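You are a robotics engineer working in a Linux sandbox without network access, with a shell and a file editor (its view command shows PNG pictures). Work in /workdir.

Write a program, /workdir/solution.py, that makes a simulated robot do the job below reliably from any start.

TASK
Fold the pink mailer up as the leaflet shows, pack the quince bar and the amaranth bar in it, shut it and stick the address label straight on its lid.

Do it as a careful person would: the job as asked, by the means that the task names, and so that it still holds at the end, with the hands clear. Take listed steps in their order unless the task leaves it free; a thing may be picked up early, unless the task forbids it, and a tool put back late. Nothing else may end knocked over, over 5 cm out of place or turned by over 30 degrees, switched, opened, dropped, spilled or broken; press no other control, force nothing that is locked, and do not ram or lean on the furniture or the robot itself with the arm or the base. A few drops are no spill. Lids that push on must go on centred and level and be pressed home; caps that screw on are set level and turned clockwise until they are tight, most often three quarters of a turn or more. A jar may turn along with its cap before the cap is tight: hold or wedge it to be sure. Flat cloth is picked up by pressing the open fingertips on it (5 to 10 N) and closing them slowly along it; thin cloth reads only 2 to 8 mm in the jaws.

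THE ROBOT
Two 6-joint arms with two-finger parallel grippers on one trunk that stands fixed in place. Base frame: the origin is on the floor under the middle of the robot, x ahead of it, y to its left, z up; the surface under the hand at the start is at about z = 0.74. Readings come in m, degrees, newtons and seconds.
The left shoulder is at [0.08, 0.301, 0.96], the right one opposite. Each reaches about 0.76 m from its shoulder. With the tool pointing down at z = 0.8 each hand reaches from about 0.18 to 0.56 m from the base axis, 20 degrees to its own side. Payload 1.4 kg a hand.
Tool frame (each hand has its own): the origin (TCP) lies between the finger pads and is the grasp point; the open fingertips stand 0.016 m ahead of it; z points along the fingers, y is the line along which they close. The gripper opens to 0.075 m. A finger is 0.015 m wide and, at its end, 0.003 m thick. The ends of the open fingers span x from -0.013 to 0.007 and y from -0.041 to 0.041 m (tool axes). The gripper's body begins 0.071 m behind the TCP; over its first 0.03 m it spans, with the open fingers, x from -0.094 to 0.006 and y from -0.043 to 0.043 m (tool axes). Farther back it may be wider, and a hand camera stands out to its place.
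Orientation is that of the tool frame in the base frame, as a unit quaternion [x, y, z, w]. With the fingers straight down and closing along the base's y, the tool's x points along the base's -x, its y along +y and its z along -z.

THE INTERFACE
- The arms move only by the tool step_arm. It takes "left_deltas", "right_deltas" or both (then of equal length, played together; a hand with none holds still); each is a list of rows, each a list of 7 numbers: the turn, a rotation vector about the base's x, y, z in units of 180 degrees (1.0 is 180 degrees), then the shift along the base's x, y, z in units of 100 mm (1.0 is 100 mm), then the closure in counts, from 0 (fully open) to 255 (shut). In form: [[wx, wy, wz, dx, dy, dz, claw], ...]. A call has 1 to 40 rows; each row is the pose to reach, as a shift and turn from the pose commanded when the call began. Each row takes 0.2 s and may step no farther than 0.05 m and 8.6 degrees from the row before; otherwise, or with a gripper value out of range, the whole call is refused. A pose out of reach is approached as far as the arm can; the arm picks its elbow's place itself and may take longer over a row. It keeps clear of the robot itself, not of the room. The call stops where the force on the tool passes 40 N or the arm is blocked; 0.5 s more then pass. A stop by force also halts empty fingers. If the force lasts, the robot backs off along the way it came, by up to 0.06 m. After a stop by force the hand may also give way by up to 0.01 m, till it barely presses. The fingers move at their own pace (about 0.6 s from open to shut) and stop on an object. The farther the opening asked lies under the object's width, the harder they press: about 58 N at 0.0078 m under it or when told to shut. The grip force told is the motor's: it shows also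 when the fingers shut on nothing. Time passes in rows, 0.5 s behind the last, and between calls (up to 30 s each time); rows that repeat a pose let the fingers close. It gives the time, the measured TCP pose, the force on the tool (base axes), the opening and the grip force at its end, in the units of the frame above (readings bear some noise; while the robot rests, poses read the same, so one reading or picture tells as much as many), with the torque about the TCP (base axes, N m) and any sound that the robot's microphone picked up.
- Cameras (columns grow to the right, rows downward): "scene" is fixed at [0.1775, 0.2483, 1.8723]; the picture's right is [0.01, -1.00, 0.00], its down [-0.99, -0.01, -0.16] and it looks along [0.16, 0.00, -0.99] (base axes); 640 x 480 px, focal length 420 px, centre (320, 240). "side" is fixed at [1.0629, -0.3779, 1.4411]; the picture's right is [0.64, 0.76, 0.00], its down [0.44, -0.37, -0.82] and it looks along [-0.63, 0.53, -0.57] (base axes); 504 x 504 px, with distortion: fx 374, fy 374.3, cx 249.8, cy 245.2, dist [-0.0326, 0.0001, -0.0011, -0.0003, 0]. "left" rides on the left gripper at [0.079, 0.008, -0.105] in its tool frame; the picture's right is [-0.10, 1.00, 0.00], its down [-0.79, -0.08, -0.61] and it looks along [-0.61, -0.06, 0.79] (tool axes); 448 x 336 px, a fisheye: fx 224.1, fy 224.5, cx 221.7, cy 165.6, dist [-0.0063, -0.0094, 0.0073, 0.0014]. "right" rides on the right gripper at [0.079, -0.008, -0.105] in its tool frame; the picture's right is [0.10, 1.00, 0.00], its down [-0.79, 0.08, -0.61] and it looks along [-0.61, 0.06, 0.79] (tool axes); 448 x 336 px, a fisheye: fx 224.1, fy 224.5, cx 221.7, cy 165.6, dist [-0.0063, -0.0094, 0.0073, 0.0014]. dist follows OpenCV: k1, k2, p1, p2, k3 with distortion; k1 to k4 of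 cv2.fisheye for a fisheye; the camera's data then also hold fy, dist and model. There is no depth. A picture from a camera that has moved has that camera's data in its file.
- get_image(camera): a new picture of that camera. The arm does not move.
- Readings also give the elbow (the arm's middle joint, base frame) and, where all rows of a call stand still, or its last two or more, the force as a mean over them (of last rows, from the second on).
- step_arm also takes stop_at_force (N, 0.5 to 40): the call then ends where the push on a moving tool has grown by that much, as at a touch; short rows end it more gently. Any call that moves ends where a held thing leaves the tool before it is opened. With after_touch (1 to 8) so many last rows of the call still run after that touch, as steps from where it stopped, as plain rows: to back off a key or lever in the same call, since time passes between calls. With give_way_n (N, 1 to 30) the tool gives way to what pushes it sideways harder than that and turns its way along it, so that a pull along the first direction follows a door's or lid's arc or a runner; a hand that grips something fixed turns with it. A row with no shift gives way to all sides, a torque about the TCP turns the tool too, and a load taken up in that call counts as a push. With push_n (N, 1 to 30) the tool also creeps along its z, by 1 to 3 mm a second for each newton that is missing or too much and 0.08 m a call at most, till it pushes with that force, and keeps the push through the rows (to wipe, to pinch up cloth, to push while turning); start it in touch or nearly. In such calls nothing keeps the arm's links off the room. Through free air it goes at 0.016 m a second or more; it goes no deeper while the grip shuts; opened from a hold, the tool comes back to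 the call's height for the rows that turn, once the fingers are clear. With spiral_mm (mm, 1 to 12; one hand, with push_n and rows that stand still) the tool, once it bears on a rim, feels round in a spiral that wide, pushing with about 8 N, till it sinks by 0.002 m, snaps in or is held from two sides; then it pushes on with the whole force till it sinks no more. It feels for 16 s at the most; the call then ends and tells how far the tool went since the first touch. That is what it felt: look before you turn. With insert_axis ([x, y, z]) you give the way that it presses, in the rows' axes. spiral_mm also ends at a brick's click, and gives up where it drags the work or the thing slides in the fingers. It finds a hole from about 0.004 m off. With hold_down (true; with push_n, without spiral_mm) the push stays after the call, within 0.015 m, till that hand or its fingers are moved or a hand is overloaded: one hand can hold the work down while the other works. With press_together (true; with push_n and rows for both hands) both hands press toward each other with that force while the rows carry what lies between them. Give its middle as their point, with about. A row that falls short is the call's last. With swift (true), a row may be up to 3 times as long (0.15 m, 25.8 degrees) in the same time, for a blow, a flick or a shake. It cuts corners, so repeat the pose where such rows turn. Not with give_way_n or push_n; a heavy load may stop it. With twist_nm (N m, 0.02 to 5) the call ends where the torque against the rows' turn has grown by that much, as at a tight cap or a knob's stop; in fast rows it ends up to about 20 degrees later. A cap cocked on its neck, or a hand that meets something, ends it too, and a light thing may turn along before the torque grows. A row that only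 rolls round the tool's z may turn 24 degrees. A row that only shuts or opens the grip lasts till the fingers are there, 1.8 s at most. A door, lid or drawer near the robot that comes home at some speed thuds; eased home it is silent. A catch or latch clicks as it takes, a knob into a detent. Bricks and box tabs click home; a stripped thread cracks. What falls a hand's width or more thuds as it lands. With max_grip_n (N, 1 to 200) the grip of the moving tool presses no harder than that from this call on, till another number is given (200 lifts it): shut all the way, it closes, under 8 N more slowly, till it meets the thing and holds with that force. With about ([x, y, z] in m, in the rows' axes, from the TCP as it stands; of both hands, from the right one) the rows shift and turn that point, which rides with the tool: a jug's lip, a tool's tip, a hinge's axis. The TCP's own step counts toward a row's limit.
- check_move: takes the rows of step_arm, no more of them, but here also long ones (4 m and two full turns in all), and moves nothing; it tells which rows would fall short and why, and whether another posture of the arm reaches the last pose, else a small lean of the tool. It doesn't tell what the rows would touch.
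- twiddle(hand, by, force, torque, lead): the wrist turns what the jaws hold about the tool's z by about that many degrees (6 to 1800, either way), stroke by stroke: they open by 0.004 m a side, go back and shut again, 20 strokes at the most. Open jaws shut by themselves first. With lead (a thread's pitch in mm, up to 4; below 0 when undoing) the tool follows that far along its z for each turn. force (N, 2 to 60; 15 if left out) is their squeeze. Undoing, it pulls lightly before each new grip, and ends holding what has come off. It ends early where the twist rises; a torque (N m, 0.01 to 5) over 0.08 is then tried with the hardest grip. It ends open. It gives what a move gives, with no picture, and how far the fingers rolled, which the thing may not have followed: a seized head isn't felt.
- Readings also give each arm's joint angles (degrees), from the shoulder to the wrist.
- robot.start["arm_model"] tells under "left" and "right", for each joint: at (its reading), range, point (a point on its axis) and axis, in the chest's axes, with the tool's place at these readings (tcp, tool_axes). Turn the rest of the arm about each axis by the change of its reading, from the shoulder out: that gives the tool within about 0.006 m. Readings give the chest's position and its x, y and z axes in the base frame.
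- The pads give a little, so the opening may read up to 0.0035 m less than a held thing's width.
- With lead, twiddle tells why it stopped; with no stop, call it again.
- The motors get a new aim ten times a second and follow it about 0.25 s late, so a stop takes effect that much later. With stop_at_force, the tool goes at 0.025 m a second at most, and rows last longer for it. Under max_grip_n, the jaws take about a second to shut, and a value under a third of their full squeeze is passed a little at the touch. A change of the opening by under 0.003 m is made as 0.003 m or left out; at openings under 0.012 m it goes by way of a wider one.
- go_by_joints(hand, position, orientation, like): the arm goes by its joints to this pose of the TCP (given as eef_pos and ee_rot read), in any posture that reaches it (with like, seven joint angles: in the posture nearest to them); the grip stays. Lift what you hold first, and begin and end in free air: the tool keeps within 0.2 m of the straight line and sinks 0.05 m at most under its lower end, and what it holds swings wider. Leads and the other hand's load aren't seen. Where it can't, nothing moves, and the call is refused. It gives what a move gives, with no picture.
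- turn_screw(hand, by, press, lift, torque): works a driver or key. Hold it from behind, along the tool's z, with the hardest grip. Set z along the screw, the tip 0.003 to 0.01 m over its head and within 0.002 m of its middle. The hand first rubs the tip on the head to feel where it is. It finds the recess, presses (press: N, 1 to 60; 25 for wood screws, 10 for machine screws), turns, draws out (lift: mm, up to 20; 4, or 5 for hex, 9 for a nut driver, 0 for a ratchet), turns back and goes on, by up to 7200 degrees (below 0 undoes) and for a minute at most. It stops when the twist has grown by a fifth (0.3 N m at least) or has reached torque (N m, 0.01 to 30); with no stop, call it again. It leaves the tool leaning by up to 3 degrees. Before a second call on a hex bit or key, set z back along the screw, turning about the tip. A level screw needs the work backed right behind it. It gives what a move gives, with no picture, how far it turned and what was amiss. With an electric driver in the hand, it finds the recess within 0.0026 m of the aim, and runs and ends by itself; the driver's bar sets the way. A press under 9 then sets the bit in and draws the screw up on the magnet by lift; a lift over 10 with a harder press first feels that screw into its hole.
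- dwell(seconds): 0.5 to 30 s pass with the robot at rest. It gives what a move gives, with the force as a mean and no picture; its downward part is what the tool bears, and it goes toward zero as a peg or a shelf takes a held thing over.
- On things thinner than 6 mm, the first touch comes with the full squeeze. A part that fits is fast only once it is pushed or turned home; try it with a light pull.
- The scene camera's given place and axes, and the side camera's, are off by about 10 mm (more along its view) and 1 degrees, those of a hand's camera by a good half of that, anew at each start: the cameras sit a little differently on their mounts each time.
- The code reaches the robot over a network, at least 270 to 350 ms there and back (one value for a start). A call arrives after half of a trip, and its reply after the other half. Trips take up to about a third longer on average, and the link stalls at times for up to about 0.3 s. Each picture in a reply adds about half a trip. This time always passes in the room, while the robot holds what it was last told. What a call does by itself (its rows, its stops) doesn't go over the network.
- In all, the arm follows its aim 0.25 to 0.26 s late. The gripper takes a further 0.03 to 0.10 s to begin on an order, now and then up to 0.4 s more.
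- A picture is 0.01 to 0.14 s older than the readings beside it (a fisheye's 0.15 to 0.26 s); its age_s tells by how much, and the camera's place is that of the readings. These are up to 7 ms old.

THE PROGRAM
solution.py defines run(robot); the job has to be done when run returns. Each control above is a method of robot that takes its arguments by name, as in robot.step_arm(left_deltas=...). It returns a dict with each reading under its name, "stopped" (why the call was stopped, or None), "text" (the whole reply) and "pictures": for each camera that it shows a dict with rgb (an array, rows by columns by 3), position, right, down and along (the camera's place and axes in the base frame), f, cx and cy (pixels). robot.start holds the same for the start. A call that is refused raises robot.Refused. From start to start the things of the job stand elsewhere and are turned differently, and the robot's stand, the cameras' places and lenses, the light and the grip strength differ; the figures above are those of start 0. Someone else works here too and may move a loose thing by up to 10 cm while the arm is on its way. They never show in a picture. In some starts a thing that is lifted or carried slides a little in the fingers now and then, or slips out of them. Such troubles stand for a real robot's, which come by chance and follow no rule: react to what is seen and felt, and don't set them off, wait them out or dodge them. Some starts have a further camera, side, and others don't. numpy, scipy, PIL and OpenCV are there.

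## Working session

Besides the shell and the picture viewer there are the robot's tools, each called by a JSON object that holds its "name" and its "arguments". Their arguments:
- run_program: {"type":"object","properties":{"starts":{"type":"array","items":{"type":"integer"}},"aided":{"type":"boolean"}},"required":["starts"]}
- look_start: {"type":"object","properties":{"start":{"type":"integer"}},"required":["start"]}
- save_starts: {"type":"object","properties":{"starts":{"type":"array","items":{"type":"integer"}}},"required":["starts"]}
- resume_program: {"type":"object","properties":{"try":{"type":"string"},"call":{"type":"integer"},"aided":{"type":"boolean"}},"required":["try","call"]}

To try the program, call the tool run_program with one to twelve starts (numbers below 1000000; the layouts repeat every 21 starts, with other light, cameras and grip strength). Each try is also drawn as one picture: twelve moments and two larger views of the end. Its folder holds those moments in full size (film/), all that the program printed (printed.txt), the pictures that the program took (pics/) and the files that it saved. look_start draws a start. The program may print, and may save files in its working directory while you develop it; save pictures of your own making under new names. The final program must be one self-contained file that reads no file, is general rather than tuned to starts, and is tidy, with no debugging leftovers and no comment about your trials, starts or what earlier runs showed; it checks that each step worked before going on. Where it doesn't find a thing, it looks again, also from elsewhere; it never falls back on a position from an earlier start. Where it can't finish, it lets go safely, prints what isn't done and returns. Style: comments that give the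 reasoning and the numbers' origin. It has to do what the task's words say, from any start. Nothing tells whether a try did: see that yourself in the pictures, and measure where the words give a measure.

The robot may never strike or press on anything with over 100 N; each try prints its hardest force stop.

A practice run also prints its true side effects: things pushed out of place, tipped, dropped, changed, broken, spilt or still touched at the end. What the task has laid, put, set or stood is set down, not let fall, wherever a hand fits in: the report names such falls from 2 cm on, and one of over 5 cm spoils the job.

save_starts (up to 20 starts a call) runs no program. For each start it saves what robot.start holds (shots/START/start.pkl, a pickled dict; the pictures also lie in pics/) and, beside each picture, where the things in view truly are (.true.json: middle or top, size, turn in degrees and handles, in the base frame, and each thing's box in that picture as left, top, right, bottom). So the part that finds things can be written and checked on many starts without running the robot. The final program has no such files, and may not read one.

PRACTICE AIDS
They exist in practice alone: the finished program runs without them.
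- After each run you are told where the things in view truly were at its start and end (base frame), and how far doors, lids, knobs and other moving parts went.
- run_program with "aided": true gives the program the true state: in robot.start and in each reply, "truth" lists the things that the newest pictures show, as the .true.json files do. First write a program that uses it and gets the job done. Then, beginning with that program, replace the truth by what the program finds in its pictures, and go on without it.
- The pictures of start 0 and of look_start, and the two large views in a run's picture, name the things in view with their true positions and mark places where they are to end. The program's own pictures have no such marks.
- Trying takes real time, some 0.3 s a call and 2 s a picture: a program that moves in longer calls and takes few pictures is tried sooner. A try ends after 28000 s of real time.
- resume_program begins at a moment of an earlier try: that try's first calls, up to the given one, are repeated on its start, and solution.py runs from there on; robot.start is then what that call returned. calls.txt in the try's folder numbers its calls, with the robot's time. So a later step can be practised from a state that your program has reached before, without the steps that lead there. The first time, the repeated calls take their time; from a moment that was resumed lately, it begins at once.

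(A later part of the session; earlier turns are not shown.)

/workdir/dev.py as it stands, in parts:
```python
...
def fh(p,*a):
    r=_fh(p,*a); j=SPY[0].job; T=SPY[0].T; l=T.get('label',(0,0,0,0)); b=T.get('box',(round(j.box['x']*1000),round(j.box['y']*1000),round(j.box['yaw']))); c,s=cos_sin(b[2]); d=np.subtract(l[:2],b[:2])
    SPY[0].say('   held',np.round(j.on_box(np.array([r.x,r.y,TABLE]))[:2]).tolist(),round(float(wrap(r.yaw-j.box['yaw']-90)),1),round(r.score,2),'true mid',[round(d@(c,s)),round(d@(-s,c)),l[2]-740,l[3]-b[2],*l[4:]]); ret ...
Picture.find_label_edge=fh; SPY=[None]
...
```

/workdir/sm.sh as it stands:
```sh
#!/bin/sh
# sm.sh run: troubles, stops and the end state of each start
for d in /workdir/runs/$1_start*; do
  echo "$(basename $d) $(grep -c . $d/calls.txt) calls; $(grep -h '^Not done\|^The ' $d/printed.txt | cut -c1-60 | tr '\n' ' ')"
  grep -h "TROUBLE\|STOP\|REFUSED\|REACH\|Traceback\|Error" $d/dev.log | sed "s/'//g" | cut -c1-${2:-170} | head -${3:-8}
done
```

{"name": "run_program", "arguments": {"starts": [205,206,207,208,209,210,211,212,213,214,215,216], "aided": true}}

```text
start 205: the program ran to its end; ended at 1326 s after 474 calls; force stops 0; side effects: none; picture: runs/140_start205/film.png
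truly, at the start (base frame, m): pink mailer middle [0.469, -0.163, 0.741], turned 44.0 degrees; quince bar middle [0.597, 0.409, 0.75], turned 10.0 degrees; pink mailer inside top [0.466, -0.16, 0.743], turned 44.0 degrees; amaranth bar middle [0.432, 0.157, 0.749], turned -62.0 degrees; address label middle [0.531, -0.43, 0.815], turned -102.0 degrees; pink mailer tuck flap middle [0.297, 0.018, 0.741], turned to -0.0 degrees (shut 90.0, open 0.0); pink mailer lid middle [0.352, -0.04, 0.741], turned to -0.0 degrees (shut 90.0, open 0.0); pink mailer left lid wing middle [0.278, -0.111, 0.741], turned to 0.0 degrees (shut 90.0, open 0.0); pink mailer right lid wing middle [0.426, 0.03, 0.741], turned to 0.0 degrees (shut 90.0, open 0.0); pink mailer back wall middle [0.41, -0.101, 0.741], turned to -0.0 degrees (shut 90.0, open 0.0); pink mailer left back ear middle [0.333, -0.176, 0.741], turned to 0.0 degrees (shut 90.0, open 0.0); pink mailer right back ear middle [0.489, -0.028, 0.741], turned to 0.0 degrees (shut 90.0, open 0.0); pink mailer left inner wall middle [0.326, -0.298, 0.741], turned to -0.0 degrees (shut 90.0, open 0.0); label feeder middle [0.573, -0.439, 0.777], turned -102.0 degrees; pink mailer left wall top middle [0.353, -0.273, 0.741], turned to -0.0 degrees (shut 90.0, open 0.0); pink mailer left front ear middle [0.448, -0.298, 0.741], turned to -0.0 degrees (shut 90.0, open 0.0)
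truly, at the end (base frame, m): pink mailer middle [0.389, 0.062, 0.741], turned -81.0 degrees; quince bar middle [0.387, 0.06, 0.753], turned -81.0 degrees; pink mailer inside top [0.393, 0.063, 0.743], turned -81.0 degrees; amaranth bar middle [0.387, 0.059, 0.772], turned -80.0 degrees; address label middle [0.394, 0.043, 0.809], turned -80.0 degrees; label feeder middle [0.573, -0.439, 0.777], turned -102.0 degrees
truly, parts that move: pink mailer tuck flap turns from 90 (shut) to 0 (open) degrees: -0 at the start, -0 to 126 on the way, 88.1 at the end; pink mailer lid turns from 90 (shut) to 0 (open) degrees: -0 at the start, -2.5 to 91.5 on the way, 91.5 at the end; pink mailer left lid wing turns from 90 (shut) to 0 (open) degrees: 0 at the start, 0 to 152.1 on the way, 89.2 at the end; pink mailer right lid wing turns from 90 (shut) to 0 (open) degrees: 0 at the start, 0 to 154.5 on the way, 91.1 at the end; pink mailer back wall turns from 90 (shut) to 0 (open) degrees: -0 at the start, -0 to 146 on the way, 91.1 at the end; pink mailer left back ear turns from 90 (shut) to 0 (open) degrees: 0 at the start, -26.3 to 153.3 on the way, 89.5 at the end; pink mailer right back ear turns from 90 (shut) to 0 (open) degrees: 0 at the start, -26.3 to 153.3 on the way, 89.5 at the end; pink mailer left inner wall turns from 90 (shut) to 0 (open) degrees: -0 at the start, -1.3 to 112.3 on the way, 89.9 at the end
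The mailer is folded, packed, shut and labelled.

start 206: the program ran to its end; ended at 1396 s after 508 calls; force stops 0; side effects: none; picture: runs/140_start206/film.png
truly, at the start (base frame, m): pink mailer middle [0.504, -0.013, 0.741], turned 136.0 degrees; quince bar middle [0.671, 0.196, 0.75], turned 145.0 degrees; pink mailer inside top [0.501, -0.016, 0.743], turned 136.0 degrees; amaranth bar middle [0.598, 0.357, 0.749], turned 78.0 degrees; address label middle [0.459, -0.403, 0.815], turned -80.0 degrees; pink mailer right lid wing middle [0.313, -0.062, 0.741], turned to 0.0 degrees (shut 90.0, open 0.0); pink mailer lid middle [0.386, -0.134, 0.741], turned to -0.0 degrees (shut 90.0, open 0.0); pink mailer tuck flap middle [0.33, -0.191, 0.741], turned to -0.0 degrees (shut 90.0, open 0.0); pink mailer right back ear middle [0.369, 0.002, 0.741], turned to 0.0 degrees (shut 90.0, open 0.0); pink mailer back wall middle [0.444, -0.074, 0.741], turned to -0.0 degrees (shut 90.0, open 0.0); pink mailer left lid wing middle [0.459, -0.205, 0.741], turned to 0.0 degrees (shut 90.0, open 0.0); pink mailer left back ear middle [0.522, -0.148, 0.741], turned to 0.0 degrees (shut 90.0, open 0.0); pink mailer right outer wall middle [0.417, 0.073, 0.741], turned to -0.0 degrees (shut 90.0, open 0.0); pink mailer right wall top middle [0.39, 0.099, 0.741], turned to -0.0 degrees (shut 90.0, open 0.0); pink mailer right inner wall middle [0.364, 0.124, 0.741], turned to -0.0 degrees (shut 90.0, open 0.0); pink mailer left outer wall middle [0.592, -0.099, 0.741], turned to -0.0 degrees (shut 90.0, open 0.0)
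truly, at the end (base frame, m): pink mailer middle [0.411, 0.071, 0.741], turned -81.0 degrees; quince bar middle [0.409, 0.071, 0.753], turned 99.0 degrees; pink mailer inside top [0.415, 0.072, 0.743], turned -81.0 degrees; amaranth bar middle [0.41, 0.07, 0.772], turned 100.0 degrees; address label middle [0.418, 0.049, 0.809], turned -80.0 degrees; label feeder middle [0.502, -0.395, 0.777], turned -80.0 degrees
truly, parts that move: pink mailer right lid wing turns from 90 (shut) to 0 (open) degrees: 0 at the start, 0 to 152.2 on the way, 89.8 at the end; pink mailer lid turns from 90 (shut) to 0 (open) degrees: -0 at the start, -4.9 to 91.5 on the way, 91.5 at the end; pink mailer tuck flap turns from 90 (shut) to 0 (open) degrees: -0 at the start, -0 to 129.6 on the way, 88.1 at the end; pink mailer right back ear turns from 90 (shut) to 0 (open) degrees: 0 at the start, -27.9 to 159.4 on the way, 89.5 at the end; pink mailer back wall turns from 90 (shut) to 0 (open) degrees: -0 at the start, -0 to 147.1 on the way, 91.1 at the end; pink mailer left lid wing turns from 90 (shut) to 0 (open) degrees: 0 at the start, 0 to 152.4 on the way, 90.1 at the end; pink mailer left back ear turns from 90 (shut) to 0 (open) degrees: 0 at the start, -27.9 to 153.1 on the way, 89.5 at the end; pink mailer right outer wall turns from 90 (shut) to 0 (open) degrees: -0 at the start, -0.1 to 90.4 on the way, 89.6 at the end
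The mailer is folded, packed, shut and labelled.

start 207: the program ran to its end; ended at 1421 s after 506 calls; force stops 0; side effects: none; picture: runs/140_start207/film.png
truly, at the start (base frame, m): pink mailer middle [0.439, -0.071, 0.741], turned -82.0 degrees; quince bar middle [0.335, 0.393, 0.75], turned 37.0 degrees; pink mailer inside top [0.443, -0.071, 0.743], turned -82.0 degrees; amaranth bar middle [0.504, 0.317, 0.749], turned -98.0 degrees; address label middle [0.39, -0.404, 0.815], turned -126.0 degrees; pink mailer front wall middle [0.355, -0.083, 0.741], turned to 0.0 degrees (shut 90.0, open 0.0); pink mailer left inner wall middle [0.412, 0.123, 0.741], turned to -0.0 degrees (shut 90.0, open 0.0); pink mailer right front ear middle [0.371, -0.19, 0.741], turned to -0.0 degrees (shut 90.0, open 0.0); pink mailer left wall top middle [0.417, 0.087, 0.741], turned to -0.0 degrees (shut 90.0, open 0.0); pink mailer left front ear middle [0.341, 0.024, 0.741], turned to -0.0 degrees (shut 90.0, open 0.0); pink mailer left outer wall middle [0.422, 0.05, 0.741], turned to -0.0 degrees (shut 90.0, open 0.0); pink mailer right outer wall middle [0.456, -0.193, 0.741], turned to -0.0 degrees (shut 90.0, open 0.0); pink mailer right wall top middle [0.461, -0.23, 0.741], turned to -0.0 degrees (shut 90.0, open 0.0); pink mailer left back ear middle [0.507, 0.047, 0.741], turned to 0.0 degrees (shut 90.0, open 0.0); pink mailer right inner wall middle [0.466, -0.266, 0.741], turned to -0.0 degrees (shut 90.0, open 0.0); pink mailer back wall middle [0.524, -0.059, 0.741], turned to -0.0 degrees (shut 90.0, open 0.0)
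truly, at the end (base frame, m): pink mailer middle [0.395, 0.067, 0.741], turned -82.0 degrees; quince bar middle [0.394, 0.062, 0.753], turned -82.0 degrees; pink mailer inside top [0.399, 0.067, 0.743], turned -82.0 degrees; amaranth bar middle [0.395, 0.062, 0.772], turned 98.0 degrees; address label middle [0.398, 0.049, 0.81], turned -82.0 degrees; label feeder middle [0.425, -0.429, 0.777], turned -126.0 degrees
truly, parts that move: pink mailer front wall turns from 90 (shut) to 0 (open) degrees: 0 at the start, -0.3 to 145.7 on the way, 89.3 at the end; pink mailer left inner wall turns from 90 (shut) to 0 (open) degrees: -0 at the start, -0.2 to 113.2 on the way, 87.6 at the end; pink mailer right front ear turns from 90 (shut) to 0 (open) degrees: -0 at the start, -25.4 to 151.4 on the way, 89.5 at the end; pink mailer left wall top turns from 90 (shut) to 0 (open) degrees: -0 at the start, -18.8 to 97.9 on the way, 91.7 at the end; pink mailer left front ear turns from 90 (shut) to 0 (open) degrees: -0 at the start, -25.4 to 164.5 on the way, 89.5 at the end; pink mailer left outer wall turns from 90 (shut) to 0 (open) degrees: -0 at the start, -0.1 to 90.5 on the way, 89.6 at the end; pink mailer right outer wall turns from 90 (shut) to 0 (open) degrees: -0 at the start, -0.1 to 90.4 on the way, 89.6 at the end; pink mailer right wall top turns from 90 (shut) to 0 (open) degrees: -0 at the start, -0 to 99.4 on the way, 94 at the end
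The mailer is folded, packed, shut and labelled.

start 208: the program ran to its end; ended at 1362 s after 498 calls; force stops 0; side effects: none; picture: runs/140_start208/film.png
truly, at the start (base frame, m): pink mailer middle [0.45, 0.004, 0.741], turned -63.0 degrees; quince bar middle [0.58, 0.257, 0.75], turned 10.0 degrees; pink mailer inside top [0.454, 0.006, 0.743], turned -63.0 degrees; amaranth bar middle [0.54, 0.38, 0.749], turned 137.0 degrees; address label middle [0.419, -0.313, 0.815], turned -117.0 degrees; pink mailer front wall middle [0.374, -0.035, 0.741], turned to 0.0 degrees (shut 90.0, open 0.0); pink mailer right front ear middle [0.425, -0.13, 0.741], turned to -0.0 degrees (shut 90.0, open 0.0); pink mailer left front ear middle [0.326, 0.061, 0.741], turned to -0.0 degrees (shut 90.0, open 0.0); pink mailer right outer wall middle [0.506, -0.104, 0.741], turned to -0.0 degrees (shut 90.0, open 0.0); pink mailer right wall top middle [0.523, -0.138, 0.741], turned to -0.0 degrees (shut 90.0, open 0.0); pink mailer left outer wall middle [0.394, 0.113, 0.741], turned to -0.0 degrees (shut 90.0, open 0.0); pink mailer right inner wall middle [0.54, -0.17, 0.741], turned to -0.0 degrees (shut 90.0, open 0.0); pink mailer left wall top middle [0.377, 0.146, 0.741], turned to -0.0 degrees (shut 90.0, open 0.0); pink mailer back wall middle [0.526, 0.044, 0.741], turned to -0.0 degrees (shut 90.0, open 0.0); pink mailer right back ear middle [0.574, -0.053, 0.741], turned to 0.0 degrees (shut 90.0, open 0.0); label feeder middle [0.457, -0.333, 0.777], turned -117.0 degrees
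truly, at the end (base frame, m): pink mailer middle [0.389, 0.067, 0.741], turned -83.0 degrees; quince bar middle [0.387, 0.064, 0.753], turned -82.0 degrees; pink mailer inside top [0.393, 0.067, 0.743], turned -83.0 degrees; amaranth bar middle [0.386, 0.064, 0.772], turned 98.0 degrees; address label middle [0.395, 0.047, 0.809], turned -89.0 degrees; label feeder middle [0.457, -0.333, 0.777], turned -118.0 degrees
truly, parts that move: pink mailer front wall turns from 90 (shut) to 0 (open) degrees: 0 at the start, -0.5 to 146.5 on the way, 89.3 at the end; pink mailer right front ear turns from 90 (shut) to 0 (open) degrees: -0 at the start, -27.6 to 154 on the way, 89.5 at the end; pink mailer left front ear turns from 90 (shut) to 0 (open) degrees: -0 at the start, -27.6 to 165.2 on the way, 89.5 at the end; pink mailer right outer wall turns from 90 (shut) to 0 (open) degrees: -0 at the start, -0.1 to 90.4 on the way, 89.6 at the end; pink mailer right wall top turns from 90 (shut) to 0 (open) degrees: -0 at the start, -0 to 99.1 on the way, 93.7 at the end; pink mailer left outer wall turns from 90 (shut) to 0 (open) degrees: -0 at the start, -11.9 to 90.5 on the way, 89.6 at the end; pink mailer right inner wall turns from 90 (shut) to 0 (open) degrees: -0 at the start, -1.3 to 111.4 on the way, 85.7 at the end; pink mailer left wall top turns from 90 (shut) to 0 (open) degrees: -0 at the start, -4.9 to 98.2 on the way, 91.6 at the end
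The mailer is folded, packed, shut and labelled.

start 209: the program ran to its end; ended at 1331 s after 485 calls; force stops 0; side effects: none; picture: runs/140_start209/film.png
truly, at the start (base frame, m): pink mailer middle [0.331, 0.007, 0.741], turned -102.0 degrees; quince bar middle [0.281, 0.288, 0.75], turned 5.0 degrees; pink mailer inside top [0.335, 0.006, 0.743], turned -102.0 degrees; amaranth bar middle [0.5, 0.307, 0.749], turned 136.0 degrees; address label middle [0.467, -0.393, 0.815], turned -121.0 degrees; pink mailer right outer wall middle [0.306, -0.113, 0.741], turned to -0.0 degrees (shut 90.0, open 0.0); pink mailer right wall top middle [0.299, -0.15, 0.741], turned to -0.0 degrees (shut 90.0, open 0.0); pink mailer left inner wall middle [0.371, 0.199, 0.741], turned to -0.0 degrees (shut 90.0, open 0.0); pink mailer right back ear middle [0.392, -0.116, 0.741], turned to 0.0 degrees (shut 90.0, open 0.0); pink mailer left wall top middle [0.364, 0.163, 0.741], turned to -0.0 degrees (shut 90.0, open 0.0); pink mailer right inner wall middle [0.291, -0.186, 0.741], turned to -0.0 degrees (shut 90.0, open 0.0); pink mailer right front ear middle [0.227, -0.082, 0.741], turned to -0.0 degrees (shut 90.0, open 0.0); pink mailer left outer wall middle [0.356, 0.127, 0.741], turned to -0.0 degrees (shut 90.0, open 0.0); pink mailer left front ear middle [0.271, 0.129, 0.741], turned to -0.0 degrees (shut 90.0, open 0.0); pink mailer back wall middle [0.415, -0.011, 0.741], turned to -0.0 degrees (shut 90.0, open 0.0); pink mailer front wall middle [0.248, 0.024, 0.741], turned to 0.0 degrees (shut 90.0, open 0.0)
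truly, at the end (base frame, m): pink mailer middle [0.394, 0.071, 0.741], turned -81.0 degrees; quince bar middle [0.392, 0.069, 0.753], turned -81.0 degrees; pink mailer inside top [0.398, 0.072, 0.743], turned -81.0 degrees; amaranth bar middle [0.394, 0.067, 0.772], turned 98.0 degrees; address label middle [0.393, 0.052, 0.809], turned -81.0 degrees; label feeder middle [0.504, -0.415, 0.777], turned -121.0 degrees
truly, parts that move: pink mailer right outer wall turns from 90 (shut) to 0 (open) degrees: -0 at the start, -0.1 to 90.4 on the way, 89.6 at the end; pink mailer right wall top turns from 90 (shut) to 0 (open) degrees: -0 at the start, -0 to 99.3 on the way, 93.9 at the end; pink mailer left inner wall turns from 90 (shut) to 0 (open) degrees: -0 at the start, -0.2 to 111.4 on the way, 88.6 at the end; pink mailer right back ear turns from 90 (shut) to 0 (open) degrees: 0 at the start, -29.6 to 155.4 on the way, 89.5 at the end; pink mailer left wall top turns from 90 (shut) to 0 (open) degrees: -0 at the start, -9.2 to 98.2 on the way, 90.8 at the end; pink mailer right inner wall turns from 90 (shut) to 0 (open) degrees: -0 at the start, -0.1 to 111.4 on the way, 85.5 at the end; pink mailer right front ear turns from 90 (shut) to 0 (open) degrees: -0 at the start, -27.6 to 154.3 on the way, 89.5 at the end; pink mailer left outer wall turns from 90 (shut) to 0 (open) degrees: -0 at the start, -0 to 90.5 on the way, 89.6 at the end
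The mailer is folded, packed, shut and labelled.

start 210: the program ran to its end; ended at 862 s after 336 calls; force stops 0; side effects: none; picture: runs/140_start210/film.png
truly, at the start (base frame, m): pink mailer middle [0.494, 0.119, 0.741], turned 63.0 degrees; quince bar middle [0.501, 0.56, 0.75], turned 117.0 degrees; pink mailer inside top [0.49, 0.121, 0.743], turned 63.0 degrees; amaranth bar middle [0.365, 0.464, 0.749], turned -1.0 degrees; address label middle [0.411, -0.248, 0.815], turned -89.0 degrees; pink mailer left lid wing middle [0.297, 0.105, 0.741], turned to 0.0 degrees (shut 90.0, open 0.0); pink mailer left back ear middle [0.37, 0.062, 0.741], turned to 0.0 degrees (shut 90.0, open 0.0); pink mailer tuck flap middle [0.271, 0.233, 0.741], turned to -0.0 degrees (shut 90.0, open 0.0); pink mailer left inner wall middle [0.404, -0.055, 0.741], turned to -0.0 degrees (shut 90.0, open 0.0); pink mailer left wall top middle [0.421, -0.023, 0.741], turned to -0.0 degrees (shut 90.0, open 0.0); pink mailer lid middle [0.343, 0.197, 0.741], turned to -0.0 degrees (shut 90.0, open 0.0); pink mailer right lid wing middle [0.39, 0.287, 0.741], turned to 0.0 degrees (shut 90.0, open 0.0); pink mailer left outer wall middle [0.438, 0.01, 0.741], turned to -0.0 degrees (shut 90.0, open 0.0); pink mailer back wall middle [0.417, 0.158, 0.741], turned to -0.0 degrees (shut 90.0, open 0.0); pink mailer right back ear middle [0.468, 0.254, 0.741], turned to 0.0 degrees (shut 90.0, open 0.0); pink mailer left front ear middle [0.519, -0.015, 0.741], turned to -0.0 degrees (shut 90.0, open 0.0)
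truly, at the end (base frame, m): pink mailer middle [0.418, 0.077, 0.741], turned -38.0 degrees; quince bar middle [0.501, 0.56, 0.75], turned 117.0 degrees; pink mailer inside top [0.42, 0.081, 0.743], turned -38.0 degrees; amaranth bar middle [0.365, 0.464, 0.749], turned -1.0 degrees; address label middle [0.411, -0.248, 0.815], turned -89.0 degrees; pink mailer left lid wing middle [0.37, 0.181, 0.859], turned to 0.5 degrees (shut 90.0, open 0.0); label feeder middle [0.454, -0.247, 0.777], turned -89.0 degrees
truly, parts that move: pink mailer left lid wing turns from 90 (shut) to 0 (open) degrees: 0 at the start, 0 to 0.6 on the way, 0.5 at the end; pink mailer left back ear turns from 90 (shut) to 0 (open) degrees: 0 at the start, -27.9 to 160.9 on the way, 89.5 at the end; pink mailer tuck flap turns from 90 (shut) to 0 (open) degrees: -0 at the start, -0 to 0.6 on the way, 0.5 at the end; pink mailer left inner wall turns from 90 (shut) to 0 (open) degrees: -0 at the start, -0 to 112.4 on the way, 85.5 at the end; pink mailer left wall top turns from 90 (shut) to 0 (open) degrees: -0 at the start, -0 to 97.3 on the way, 93.8 at the end; pink mailer lid turns from 90 (shut) to 0 (open) degrees: -0 at the start, -4.5 to 0.6 on the way, -0.3 at the end; pink mailer right lid wing turns from 90 (shut) to 0 (open) degrees: 0 at the start, 0 to 0.3 on the way, 0.1 at the end; pink mailer left outer wall turns from 90 (shut) to 0 (open) degrees: -0 at the start, -0.1 to 90.5 on the way, 89.6 at the end
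Trouble while trying to pack the quince bar: the quince bar is no longer where it was
Trouble while trying to pack the quince bar: the quince bar is no longer where it was
Trouble while trying to pack the quince bar: the quince bar is no longer where it was
Trouble while trying to pack the quince bar: the quince bar is no longer where it was
Trouble while trying to pack the quince bar: the quince bar is no longer where it was
Trouble while trying to pack the quince bar: the quince bar is no longer where it was
Not done: pack the quince bar; pack the amaranth bar; fold the right wing; fold the left wing; shut the lid; stick the label on; check that the lid has stayed shut

start 211: the program ran to its end; ended at 1458 s after 506 calls; force stops 0; side effects: none; picture: runs/140_start211/film.png
truly, at the start (base frame, m): pink mailer middle [0.464, -0.027, 0.741], turned -83.0 degrees; quince bar middle [0.437, 0.374, 0.75], turned -72.0 degrees; pink mailer inside top [0.468, -0.027, 0.743], turned -83.0 degrees; amaranth bar middle [0.633, 0.421, 0.749], turned -158.0 degrees; address label middle [0.471, -0.412, 0.815], turned -58.0 degrees; pink mailer right front ear middle [0.393, -0.145, 0.741], turned to -0.0 degrees (shut 90.0, open 0.0); pink mailer front wall middle [0.379, -0.038, 0.741], turned to 0.0 degrees (shut 90.0, open 0.0); pink mailer right outer wall middle [0.479, -0.149, 0.741], turned to -0.0 degrees (shut 90.0, open 0.0); pink mailer right wall top middle [0.483, -0.186, 0.741], turned to -0.0 degrees (shut 90.0, open 0.0); pink mailer right inner wall middle [0.488, -0.222, 0.741], turned to -0.0 degrees (shut 90.0, open 0.0); pink mailer left front ear middle [0.367, 0.069, 0.741], turned to -0.0 degrees (shut 90.0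, open 0.0); pink mailer right back ear middle [0.56, -0.124, 0.741], turned to 0.0 degrees (shut 90.0, open 0.0); pink mailer back wall middle [0.549, -0.017, 0.741], turned to -0.0 degrees (shut 90.0, open 0.0); pink mailer left outer wall middle [0.449, 0.094, 0.741], turned to -0.0 degrees (shut 90.0, open 0.0); label feeder middle [0.508, -0.389, 0.777], turned -58.0 degrees; pink mailer left wall top middle [0.444, 0.131, 0.741], turned to -0.0 degrees (shut 90.0, open 0.0)
truly, at the end (base frame, m): pink mailer middle [0.439, 0.084, 0.741], turned -63.0 degrees; quince bar middle [0.44, 0.078, 0.753], turned -64.0 degrees; pink mailer inside top [0.443, 0.086, 0.743], turned -63.0 degrees; amaranth bar middle [0.436, 0.08, 0.772], turned 117.0 degrees; address label middle [0.446, 0.063, 0.809], turned -63.0 degrees; label feeder middle [0.508, -0.389, 0.777], turned -58.0 degrees
truly, parts that move: pink mailer right front ear turns from 90 (shut) to 0 (open) degrees: -0 at the start, -24.3 to 151.1 on the way, 89.5 at the end; pink mailer front wall turns from 90 (shut) to 0 (open) degrees: 0 at the start, -0.4 to 145.4 on the way, 89.3 at the end; pink mailer right outer wall turns from 90 (shut) to 0 (open) degrees: -0 at the start, -0.1 to 90.4 on the way, 89.6 at the end; pink mailer right wall top turns from 90 (shut) to 0 (open) degrees: -0 at the start, -0 to 98.2 on the way, 94.2 at the end; pink mailer right inner wall turns from 90 (shut) to 0 (open) degrees: -0 at the start, -0 to 101 on the way, 85.1 at the end; pink mailer left front ear turns from 90 (shut) to 0 (open) degrees: -0 at the start, -24.3 to 163.8 on the way, 89.5 at the end; pink mailer right back ear turns from 90 (shut) to 0 (open) degrees: 0 at the start, -27.7 to 162.8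 on the way, 89.8 at the end; pink mailer back wall turns from 90 (shut) to 0 (open) degrees: -0 at the start, -0.1 to 146.5 on the way, 91.1 at the end
The mailer is folded, packed, shut and labelled.

start 212: the program ran to its end; ended at 1347 s after 478 calls; force stops 0; side effects: none; picture: runs/140_start212/film.png
truly, at the start (base frame, m): pink mailer middle [0.375, -0.019, 0.741], turned -68.0 degrees; quince bar middle [0.354, 0.323, 0.75], turned 17.0 degrees; pink mailer inside top [0.378, -0.018, 0.743], turned -68.0 degrees; amaranth bar middle [0.543, 0.259, 0.749], turned -116.0 degrees; address label middle [0.458, -0.297, 0.815], turned -123.0 degrees; pink mailer front wall middle [0.296, -0.051, 0.741], turned to 0.0 degrees (shut 90.0, open 0.0); pink mailer right front ear middle [0.337, -0.151, 0.741], turned to -0.0 degrees (shut 90.0, open 0.0); pink mailer right outer wall middle [0.42, -0.133, 0.741], turned to -0.0 degrees (shut 90.0, open 0.0); pink mailer left wall top middle [0.315, 0.129, 0.741], turned to -0.0 degrees (shut 90.0, open 0.0); pink mailer left inner wall middle [0.301, 0.163, 0.741], turned to -0.0 degrees (shut 90.0, open 0.0); pink mailer left outer wall middle [0.329, 0.094, 0.741], turned to -0.0 degrees (shut 90.0, open 0.0); pink mailer right wall top middle [0.434, -0.168, 0.741], turned to -0.0 degrees (shut 90.0, open 0.0); pink mailer left front ear middle [0.256, 0.049, 0.741], turned to -0.0 degrees (shut 90.0, open 0.0); pink mailer left back ear middle [0.412, 0.112, 0.741], turned to 0.0 degrees (shut 90.0, open 0.0); pink mailer right inner wall middle [0.448, -0.201, 0.741], turned to -0.0 degrees (shut 90.0, open 0.0); pink mailer right back ear middle [0.493, -0.088, 0.741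], turned to 0.0 degrees (shut 90.0, open 0.0)
truly, at the end (base frame, m): pink mailer middle [0.407, 0.08, 0.741], turned -77.0 degrees; quince bar middle [0.405, 0.075, 0.753], turned -77.0 degrees; pink mailer inside top [0.411, 0.081, 0.743], turned -77.0 degrees; amaranth bar middle [0.405, 0.075, 0.772], turned 103.0 degrees; address label middle [0.405, 0.063, 0.809], turned -78.0 degrees; label feeder middle [0.494, -0.321, 0.777], turned -123.0 degrees
truly, parts that move: pink mailer front wall turns from 90 (shut) to 0 (open) degrees: 0 at the start, -2.3 to 146.6 on the way, 89.3 at the end; pink mailer right front ear turns from 90 (shut) to 0 (open) degrees: -0 at the start, -27.7 to 156.1 on the way, 89.5 at the end; pink mailer right outer wall turns from 90 (shut) to 0 (open) degrees: -0 at the start, -0 to 90.4 on the way, 89.6 at the end; pink mailer left wall top turns from 90 (shut) to 0 (open) degrees: -0 at the start, -8.3 to 98.1 on the way, 88.2 at the end; pink mailer left inner wall turns from 90 (shut) to 0 (open) degrees: -0 at the start, -0.3 to 106.7 on the way, 91.2 at the end; pink mailer left outer wall turns from 90 (shut) to 0 (open) degrees: -0 at the start, -0.1 to 90.5 on the way, 89.6 at the end; pink mailer right wall top turns from 90 (shut) to 0 (open) degrees: -0 at the start, -0 to 99 on the way, 93.8 at the end; pink mailer left front ear turns from 90 (shut) to 0 (open) degrees: -0 at the start, -27.7 to 162.8 on the way, 89.5 at the end
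The mailer is folded, packed, shut and labelled.

start 213: the program ran to its end; ended at 1388 s after 512 calls; force stops 0; side effects: none; picture: runs/140_start213/film.png
truly, at the start (base frame, m): pink mailer middle [0.48, -0.025, 0.741], turned -112.0 degrees; quince bar middle [0.337, 0.348, 0.75], turned 28.0 degrees; pink mailer inside top [0.483, -0.026, 0.743], turned -112.0 degrees; amaranth bar middle [0.33, 0.177, 0.749], turned 139.0 degrees; address label middle [0.398, -0.388, 0.815], turned -86.0 degrees; pink mailer right wall top middle [0.42, -0.173, 0.741], turned to -0.0 degrees (shut 90.0, open 0.0); pink mailer right inner wall middle [0.406, -0.207, 0.741], turned to -0.0 degrees (shut 90.0, open 0.0); pink mailer right front ear middle [0.361, -0.093, 0.741], turned to -0.0 degrees (shut 90.0, open 0.0); pink mailer right outer wall middle [0.434, -0.138, 0.741], turned to -0.0 degrees (shut 90.0, open 0.0); pink mailer left front ear middle [0.442, 0.106, 0.741], turned to -0.0 degrees (shut 90.0, open 0.0); pink mailer front wall middle [0.401, 0.007, 0.741], turned to 0.0 degrees (shut 90.0, open 0.0); pink mailer right back ear middle [0.517, -0.156, 0.741], turned to 0.0 degrees (shut 90.0, open 0.0); label feeder middle [0.441, -0.385, 0.777], turned -86.0 degrees; pink mailer left outer wall middle [0.525, 0.089, 0.741], turned to -0.0 degrees (shut 90.0, open 0.0); pink mailer left wall top middle [0.539, 0.124, 0.741], turned to -0.0 degrees (shut 90.0, open 0.0); pink mailer back wall middle [0.559, -0.057, 0.741], turned to -0.0 degrees (shut 90.0, open 0.0)
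truly, at the end (base frame, m): pink mailer middle [0.398, 0.068, 0.741], turned -80.0 degrees; quince bar middle [0.396, 0.064, 0.753], turned -80.0 degrees; pink mailer inside top [0.402, 0.068, 0.743], turned -80.0 degrees; amaranth bar middle [0.397, 0.065, 0.772], turned 100.0 degrees; address label middle [0.393, 0.055, 0.809], turned -88.0 degrees; label feeder middle [0.441, -0.385, 0.777], turned -86.0 degrees
truly, parts that move: pink mailer right wall top turns from 90 (shut) to 0 (open) degrees: -0 at the start, -0 to 94.4 on the way, 89.5 at the end; pink mailer right inner wall turns from 90 (shut) to 0 (open) degrees: -0 at the start, -0.5 to 110 on the way, 89.9 at the end; pink mailer right front ear turns from 90 (shut) to 0 (open) degrees: -0 at the start, -27.9 to 148.5 on the way, 89.4 at the end; pink mailer right outer wall turns from 90 (shut) to 0 (open) degrees: -0 at the start, -0.1 to 90.4 on the way, 89.6 at the end; pink mailer left front ear turns from 90 (shut) to 0 (open) degrees: -0 at the start, -27.9 to 165.9 on the way, 89.5 at the end; pink mailer front wall turns from 90 (shut) to 0 (open) degrees: 0 at the start, -2.8 to 147 on the way, 89.3 at the end; pink mailer right back ear turns from 90 (shut) to 0 (open) degrees: 0 at the start, -34.2 to 158.9 on the way, 89.5 at the end; pink mailer left outer wall turns from 90 (shut) to 0 (open) degrees: -0 at the start, -0 to 90.5 on the way, 89.6 at the end
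Trouble while trying to set the bars aside: the quince bar does not lie between the fingers
Trouble while trying to pack the quince bar: stopped in row 1 (left hand): the held thing left the tool; the commanded pose is now the measured one
The mailer is folded, packed, shut and labelled.

start 214: the program ran to its end; ended at 1436 s after 503 calls; force stops 0; side effects: none; picture: runs/140_start214/film.png
truly, at the start (base frame, m): pink mailer middle [0.437, 0.025, 0.741], turned 142.0 degrees; quince bar middle [0.43, 0.295, 0.75], turned -56.0 degrees; pink mailer inside top [0.434, 0.022, 0.743], turned 142.0 degrees; amaranth bar middle [0.327, 0.413, 0.749], turned 65.0 degrees; address label middle [0.48, -0.339, 0.815], turned -63.0 degrees; pink mailer right lid wing middle [0.253, -0.046, 0.741], turned to 0.0 degrees (shut 90.0, open 0.0); pink mailer right back ear middle [0.3, 0.024, 0.741], turned to 0.0 degrees (shut 90.0, open 0.0); pink mailer lid middle [0.333, -0.109, 0.741], turned to -0.0 degrees (shut 90.0, open 0.0); pink mailer right inner wall middle [0.281, 0.145, 0.741], turned to -0.0 degrees (shut 90.0, open 0.0); pink mailer back wall middle [0.385, -0.043, 0.741], turned to -0.0 degrees (shut 90.0, open 0.0); pink mailer right wall top middle [0.31, 0.123, 0.741], turned to -0.0 degrees (shut 90.0, open 0.0); pink mailer right front ear middle [0.403, 0.158, 0.741], turned to -0.0 degrees (shut 90.0, open 0.0); pink mailer tuck flap middle [0.284, -0.172, 0.741], turned to -0.0 degrees (shut 90.0, open 0.0); pink mailer right outer wall middle [0.34, 0.1, 0.741], turned to -0.0 degrees (shut 90.0, open 0.0); pink mailer left lid wing middle [0.414, -0.171, 0.741], turned to 0.0 degrees (shut 90.0, open 0.0);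 pink mailer left back ear middle [0.471, -0.107, 0.741], turned to 0.0 degrees (shut 90.0, open 0.0)
truly, at the end (base frame, m): pink mailer middle [0.428, 0.083, 0.741], turned -61.0 degrees; quince bar middle [0.427, 0.077, 0.753], turned -61.0 degrees; pink mailer inside top [0.432, 0.085, 0.743], turned -61.0 degrees; amaranth bar middle [0.426, 0.08, 0.772], turned -60.0 degrees; address label middle [0.434, 0.064, 0.809], turned -62.0 degrees; label feeder middle [0.518, -0.319, 0.777], turned -63.0 degrees
truly, parts that move: pink mailer right lid wing turns from 90 (shut) to 0 (open) degrees: 0 at the start, -6.5 to 152.2 on the way, 89.6 at the end; pink mailer right back ear turns from 90 (shut) to 0 (open) degrees: 0 at the start, -33 to 169.6 on the way, 89.8 at the end; pink mailer lid turns from 90 (shut) to 0 (open) degrees: -0 at the start, -7.2 to 91.5 on the way, 91.5 at the end; pink mailer right inner wall turns from 90 (shut) to 0 (open) degrees: -0 at the start, -0 to 112.5 on the way, 88.1 at the end; pink mailer back wall turns from 90 (shut) to 0 (open) degrees: -0 at the start, -0 to 148.3 on the way, 91.1 at the end; pink mailer right wall top turns from 90 (shut) to 0 (open) degrees: -0 at the start, -0 to 98.7 on the way, 91.3 at the end; pink mailer right front ear turns from 90 (shut) to 0 (open) degrees: -0 at the start, -28.8 to 154.9 on the way, 89.5 at the end; pink mailer tuck flap turns from 90 (shut) to 0 (open) degrees: -0 at the start, -0.8 to 120.9 on the way, 88.1 at the end
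Trouble while trying to set the bars aside: the amaranth bar does not lie between the fingers
The mailer is folded, packed, shut and labelled.

start 215: the program ran to its end; ended at 1301 s after 474 calls; force stops 0; side effects: none; picture: runs/140_start215/film.png
truly, at the start (base frame, m): pink mailer middle [0.476, 0.067, 0.741], turned 89.0 degrees; quince bar middle [0.472, 0.348, 0.75], turned 98.0 degrees; pink mailer inside top [0.472, 0.067, 0.743], turned 89.0 degrees; amaranth bar middle [0.599, 0.293, 0.749], turned 46.0 degrees; address label middle [0.401, -0.391, 0.815], turned -105.0 degrees; pink mailer right back ear middle [0.394, 0.176, 0.741], turned to 0.0 degrees (shut 90.0, open 0.0); pink mailer right inner wall middle [0.48, 0.263, 0.741], turned to -0.0 degrees (shut 90.0, open 0.0); pink mailer right lid wing middle [0.309, 0.172, 0.741], turned to 0.0 degrees (shut 90.0, open 0.0); pink mailer right wall top middle [0.479, 0.226, 0.741], turned to -0.0 degrees (shut 90.0, open 0.0); pink mailer right outer wall middle [0.479, 0.189, 0.741], turned to -0.0 degrees (shut 90.0, open 0.0); pink mailer left lid wing middle [0.305, -0.032, 0.741], turned to 0.0 degrees (shut 90.0, open 0.0); pink mailer back wall middle [0.39, 0.068, 0.741], turned to -0.0 degrees (shut 90.0, open 0.0); pink mailer lid middle [0.307, 0.07, 0.741], turned to -0.0 degrees (shut 90.0, open 0.0); pink mailer right front ear middle [0.562, 0.172, 0.741], turned to -0.0 degrees (shut 90.0, open 0.0); pink mailer left back ear middle [0.39, -0.039, 0.741], turned to 0.0 degrees (shut 90.0, open 0.0); pink mailer tuck flap middle [0.227, 0.072, 0.741], turned to -0.0 degrees (shut 90.0, open 0.0)
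truly, at the end (base frame, m): pink mailer middle [0.402, 0.066, 0.741], turned -80.0 degrees; quince bar middle [0.4, 0.062, 0.753], turned 100.0 degrees; pink mailer inside top [0.405, 0.067, 0.743], turned -80.0 degrees; amaranth bar middle [0.398, 0.064, 0.772], turned -79.0 degrees; address label middle [0.405, 0.048, 0.809], turned -80.0 degrees; label feeder middle [0.442, -0.402, 0.777], turned -105.0 degrees
truly, parts that move: pink mailer right back ear turns from 90 (shut) to 0 (open) degrees: 0 at the start, -35.1 to 172 on the way, 89.9 at the end; pink mailer right inner wall turns from 90 (shut) to 0 (open) degrees: -0 at the start, -0.1 to 109.8 on the way, 85.7 at the end; pink mailer right lid wing turns from 90 (shut) to 0 (open) degrees: 0 at the start, -8.1 to 151.9 on the way, 89.4 at the end; pink mailer right wall top turns from 90 (shut) to 0 (open) degrees: -0 at the start, -0 to 98.4 on the way, 93.6 at the end; pink mailer right outer wall turns from 90 (shut) to 0 (open) degrees: -0 at the start, -0 to 90.4 on the way, 89.6 at the end; pink mailer left lid wing turns from 90 (shut) to 0 (open) degrees: 0 at the start, 0 to 150.7 on the way, 89.1 at the end; pink mailer back wall turns from 90 (shut) to 0 (open) degrees: -0 at the start, -0.1 to 148.8 on the way, 91.1 at the end; pink mailer lid turns from 90 (shut) to 0 (open) degrees: -0 at the start, -8 to 91.5 on the way, 91.5 at the end
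The mailer is folded, packed, shut and labelled.

start 216: the program ran to its end; ended at 1457 s after 508 calls; force stops 0; side effects: none; picture: runs/140_start216/film.png
truly, at the start (base frame, m): pink mailer middle [0.473, 0.004, 0.741], turned -137.0 degrees; quince bar middle [0.386, 0.225, 0.75], turned -33.0 degrees; pink mailer inside top [0.476, 0.001, 0.743], turned -137.0 degrees; amaranth bar middle [0.594, 0.403, 0.749], turned -8.0 degrees; address label middle [0.431, -0.378, 0.815], turned -67.0 degrees; pink mailer right wall top middle [0.357, -0.106, 0.741], turned to -0.0 degrees (shut 90.0, open 0.0); pink mailer right inner wall middle [0.33, -0.131, 0.741], turned to -0.0 degrees (shut 90.0, open 0.0); pink mailer right outer wall middle [0.384, -0.08, 0.741], turned to -0.0 degrees (shut 90.0, open 0.0); pink mailer right front ear middle [0.337, -0.009, 0.741], turned to -0.0 degrees (shut 90.0, open 0.0); pink mailer front wall middle [0.415, 0.066, 0.741], turned to 0.0 degrees (shut 90.0, open 0.0); pink mailer right back ear middle [0.452, -0.131, 0.741], turned to 0.0 degrees (shut 90.0, open 0.0); pink mailer left front ear middle [0.494, 0.139, 0.741], turned to -0.0 degrees (shut 90.0, open 0.0); pink mailer back wall middle [0.532, -0.059, 0.741], turned to -0.0 degrees (shut 90.0, open 0.0); pink mailer right lid wing middle [0.515, -0.189, 0.741], turned to 0.0 degrees (shut 90.0, open 0.0); pink mailer left outer wall middle [0.562, 0.088, 0.741], turned to -0.0 degrees (shut 90.0, open 0.0); pink mailer lid middle [0.589, -0.12, 0.741], turned to -0.0 degrees (shut 90.0, open 0.0)
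truly, at the end (base frame, m): pink mailer middle [0.431, 0.078, 0.741], turned -63.0 degrees; quince bar middle [0.429, 0.075, 0.753], turned -63.0 degrees; pink mailer inside top [0.434, 0.08, 0.743], turned -63.0 degrees; amaranth bar middle [0.427, 0.074, 0.772], turned -63.0 degrees; address label middle [0.438, 0.058, 0.809], turned -64.0 degrees; label feeder middle [0.471, -0.361, 0.777], turned -67.0 degrees
truly, parts that move: pink mailer right wall top turns from 90 (shut) to 0 (open) degrees: -0 at the start, -0 to 99.2 on the way, 91.7 at the end; pink mailer right inner wall turns from 90 (shut) to 0 (open) degrees: -0 at the start, -0.1 to 111.8 on the way, 87.6 at the end; pink mailer right outer wall turns from 90 (shut) to 0 (open) degrees: -0 at the start, -0.1 to 90.4 on the way, 89.6 at the end; pink mailer right front ear turns from 90 (shut) to 0 (open) degrees: -0 at the start, -27.9 to 151.1 on the way, 89.4 at the end; pink mailer front wall turns from 90 (shut) to 0 (open) degrees: 0 at the start, -1 to 147 on the way, 89.3 at the end; pink mailer right back ear turns from 90 (shut) to 0 (open) degrees: 0 at the start, -27.3 to 161.6 on the way, 89.5 at the end; pink mailer left front ear turns from 90 (shut) to 0 (open) degrees: -0 at the start, -27.9 to 163.5 on the way, 89.5 at the end; pink mailer back wall turns from 90 (shut) to 0 (open) degrees: -0 at the start, -0.1 to 146.4 on the way, 91.1 at the end
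The mailer is folded, packed, shut and labelled.
```

```bash
cd /workdir; ./sm.sh 140 130 5
```

```text
140_start205 474 calls; The mailer is folded, packed, shut and labelled. 
250 677s seat_side:1587<fold_side L[-86,-5,26]w9f18 (rf3) STOP stopped in row 6 (left hand): the force on the tool changed by as m
255 686s seat_side:1587<fold_side L[-86,-12,22]w9f14 STOP stopped in row 6 (left hand): the force on the tool changed by as much a
260 697s seat_side:1587<fold_side L[-86,-10,22]w9f16 STOP stopped in row 6 (left hand): the force on the tool changed by as much a
140_start206 508 calls; The mailer is folded, packed, shut and labelled. 
140_start207 506 calls; The mailer is folded, packed, shut and labelled. 
140_start208 498 calls; The mailer is folded, packed, shut and labelled. 
274 727s seat_side:1587<fold_side L[-85,-6,25]w9f13 (rf2) STOP stopped in row 6 (left hand): the force on the tool changed by as m
140_start209 485 calls; The mailer is folded, packed, shut and labelled. 
140_start210 336 calls; Not done: pack the quince bar; pack the amaranth bar; fold t 
   TROUBLE the quince bar is no longer where it was [] 1113
   TROUBLE the quince bar is no longer where it was [] 1113
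   TROUBLE the quince bar is no longer where it was [] 1113
   TROUBLE the quince bar is no longer where it was [] 1113
   TROUBLE the quince bar is no longer where it was [] 1113
140_start211 506 calls; The mailer is folded, packed, shut and labelled. 
274 751s seat_side:1587<fold_side L[-86,-5,26]w9f14 (rf2) STOP stopped in row 6 (left hand): the force on the tool changed by as m
140_start212 478 calls; The mailer is folded, packed, shut and labelled. 
250 667s seat_side:1587<fold_side L[-85,-7,27]w9f10 (rf3) STOP stopped in row 4 (left hand): the force on the tool changed by as m
140_start213 512 calls; The mailer is folded, packed, shut and labelled. 
   TROUBLE the quince bar does not lie between the fingers [] 1124
272 713s seat_side:1587<fold_side L[-86,-6,26]w9f17 (rf2) STOP stopped in row 6 (left hand): the force on the tool changed by as m
338 895s pack:1648 L[-147,379,30]w10f4 STOP stopped in row 1 (left hand): the held thing left the tool; the commanded pose is now 
   TROUBLE stopped in row 1 (left hand): the held thing left the tool; the commanded pose is now the measured one [] 778
140_start214 503 calls; The mailer is folded, packed, shut and labelled. 
   TROUBLE the amaranth bar does not lie between the fingers [] 1124
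285 781s seat_side:1587<fold_side L[-88,-7,25]w9f13 (rf3) STOP stopped in row 6 (left hand): the force on the tool changed by as m
140_start215 474 calls; The mailer is folded, packed, shut and labelled. 
258 684s seat_side:1587<fold_side L[-87,-5,24]w9f13 (rf3) STOP stopped in row 6 (left hand): the force on the tool changed by as m
140_start216 508 calls; The mailer is folded, packed, shut and labelled. 
282 782s seat_side:1587<fold_side L[-86,-6,25]w9f17 (rf3) STOP stopped in row 6 (left hand): the force on the tool changed by as m
```

```bash
cd /workdir; grep -h "found the quince\|sees" runs/140_start210/dev.log | head -8; awk '/== pack the quince/,0' runs/140_start210/dev.log | grep -A3 -m1 "take_bar" | cut -c1-150; for s in 205 206 207 208 209 211 212 213 214 215 216; do echo "$s $(grep -h 'held \[' runs/140_start$s/dev.log | sed 's/   held //; s/true mid/T/' | tr '\n' '|')"; done; ls runs/140_start210/pics/*left.png | tail -6; grep -n "def find_bar" -A32 src/c_vision.py; grep -n "def find_label_edge" -A22 src/c_vision.py
```

```text
   found the quince bar [492.0, 557.0, -61.0, 75.0]
   found the quince bar [492.0, 557.0, -61.0, 76.0]
   found the quince bar [492.0, 560.0, -61.0, 75.0]
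   found the quince bar [491.0, 560.0, -61.0, 76.0]
   sees 0.14 [493.0, 565.0, -63.0, 34.0]
   found the quince bar [492.0, 560.0, -64.0, 76.0]
   found the quince bar [491.0, 560.0, -61.0, 76.0]
   sees 0.14 [493.0, 565.0, -63.0, 33.0]
274 769s take_bar:1110<pack L[-227,432,85]w75f10 
275 769s take_bar:1111<pack left 
   sees 0.14 [493.0, 565.0, -63.0, 34.0]
   TROUBLE the quince bar is no longer where it was [] 1113
205 [17.0, 41.0] -2.6 0.88 T [19, 7, 90, 1, 'tilt27']|
206 [18.0, 41.0] 4.5 0.81 T [23, 10, 91, 1, 'tilt28']|
207 [18.0, 36.0] -0.7 0.88 T [19, 3, 92, -1, 'tilt30']|[17.0, 38.0] -3.9 0.87 T [16, 5, 92, -1, 'tilt29']|
208 [17.0, 52.0] -2.7 0.81 T [15, 13, 86, 0, 'tilt19']|[10.0, 38.0] 12.2 0.68 T [16, 9, 85, 0, 'tilt17']|[23.0, 42.0] -2.7 0.73 T [18, 11, 86, -6, 'tilt18']|
209 [16.0, 44.0] 1.8 0.7 T [16, 8, 90, 0, 'tilt27']|[19.0, 41.0] -1.4 0.81 T [18, 3, 89, 0, 'tilt25']|
211 [21.0, 39.0] -3.9 0.87 T [21, 3, 88, 0, 'tilt24']|
212 [19.0, 37.0] -2.1 0.87 T [17, 2, 91, -1, 'tilt30']|
213 [14.0, 55.0] 7.8 0.72 T [17, 13, 88, -1, 'tilt23']|[21.0, 34.0] -1.4 0.85 T [17, -3, 89, -6, 'tilt23']|[17.0, 38.0] -1.3 0.87 T [11, 0, 88, -6, 'tilt22']|
214 [18.0, 39.0] -0.6 0.79 T [19, 1, 89, -1, 'tilt26']|
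215 [17.0, 35.0] -1.8 0.86 T [17, 2, 91, 0, 'tilt29']|[17.0, 38.0] -3.8 0.87 T [15, 5, 90, 0, 'tilt28']|
216 [20.0, 38.0] 1.8 0.83 T [21, 5, 90, -2, 'tilt26']|
runs/140_start210/pics/316_left.png
runs/140_start210/pics/327_left.png
runs/140_start210/pics/338_left.png
runs/140_start210/pics/349_left.png
runs/140_start210/pics/360_left.png
runs/140_start210/pics/371_left.png
134:    def find_bar(self, name, near, reach, floor=0):
135-        """A bar (85 x 46 mm with a 54 mm paper band) that lies, or stands on edge, `floor` mm over the table."""
136-        thickness, ends, band = BARS[name]
137-
138-        def sized(height, half):
139-            top = 1 - half, half - 1
140-            body = block((-42.5, 42.5), (-half, half), (-height, 0))
141-            layers = [(self.shown - 2 * self.any_of('green', 'pink'), [body]),
142-                      (self.only(ends), [block((s * 28, s * 42), top) for s in (-1, 1)]),
143-                      (self.any_of(band) * 1.3 - self.any_of(ends, 'green', 'pink'), [block((-26, 26), top)])]
144-            return self.find(layers, TABLE + (floor + height) / 1000, (*near[:2], 0), reach, 90)
145-
146-        # The narrow shape fits into the wide one too, so it counts only where it does clearly better.
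147-        flat = sized(thickness, 23)
148-        on_edge = flat if flat.score > 0.55 else sized(46, thickness / 2)
149-        return on_edge if on_edge.score > flat.score + 0.15 else flat
150-
151-    def find_label(self, near, reach, turn):
152-        """The label (80 x 56 mm) on its black feeder; its yaw points from its free end into the feeder."""
153-        # The feeder's ends are left out, so that a label that has slid along it still fits.
154-        feeder = [block((0, 80), (s * 32, s * 54)) for s in (-1, 1)] + [block((44, 80), (-32, 32))]
155-        layers = [(self.only('white', 'cream'), [block((-40, 40), (-28, 28))]), (self.only('dark'), feeder)]
156-        return self.find(layers, FEEDER_TOP, near, reach, turn)
157-
158-    def find_stuck_label(self, near):
159-        """The label on the lid, by the pink that shows round it."""
160-        around = [block((-40, 40), (s * 31, s * 40)) for s in (-1, 1)]
161-        pink = self.only('pink')            # in glaring light it is as pale as cream, but still the redder
162-        layers = [(np.minimum(self.only('white', 'cream'), -pink), [block((-40, 40), (-28, 28))]), (pink, around)]
163-        return self.find(layers, TABLE + LID_TOP / 1000, near, 0.04, 45)
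164-
165-    def find_label_edge(self, near):
166-        """The far edge of a held label, which rests on the lid and rises from there at some 30 degrees."""
165:    def find_label_edge(self, near):
166-        """The far edge of a held label, which rests on the lid and rises from there at some 30 degrees."""
167-        def rising(*ranges):
168-            return block(*ranges) @ rotation(30 * Y).T
169-
170-        # In the hand's shade the label is not white, but still paler than all else; the black hand tells nothing.
171-        pale = self.shown - 2 * self.any_of('pink', 'green', 'floor') - self.any_of('dark')
172-        layers = [(pale, [rising((-45, 0), (-27, 27))]), (-pale, [block((0, 9), (-27, 27))]),
173-                  (-pale, [rising((-45, 0), (s * 27, s * 36)) for s in (-1, 1)])]
174-        return self.find(layers, TABLE + LID_TOP / 1000, near, 0.03, 25)
175-
176-    def cover(self, state, pose=None):
177-        """The mask of the mailer as this picture would show it, at twice the picture's size."""
178-        mask = np.zeros(np.multiply(self.shown.shape, 2), np.uint8)
179-        for polygon in faces(state):
180-            pixels = np.clip(self.project(polygon, pose), -2000, 2000) * 2 + 0.5
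181-            cv2.fillPoly(mask, [np.round(pixels * 8).astype(np.int32)], 1, shift=3)
182-        return mask
183-
184-    def misfit(self, state):
185-        """The area where picture and state disagree, as a share of the pink area that they agree on."""
186-        mask = self.cover(state)[::2, ::2]
187-        around = cv2.dilate(mask, np.ones((51, 51), np.uint8)) - mask
```

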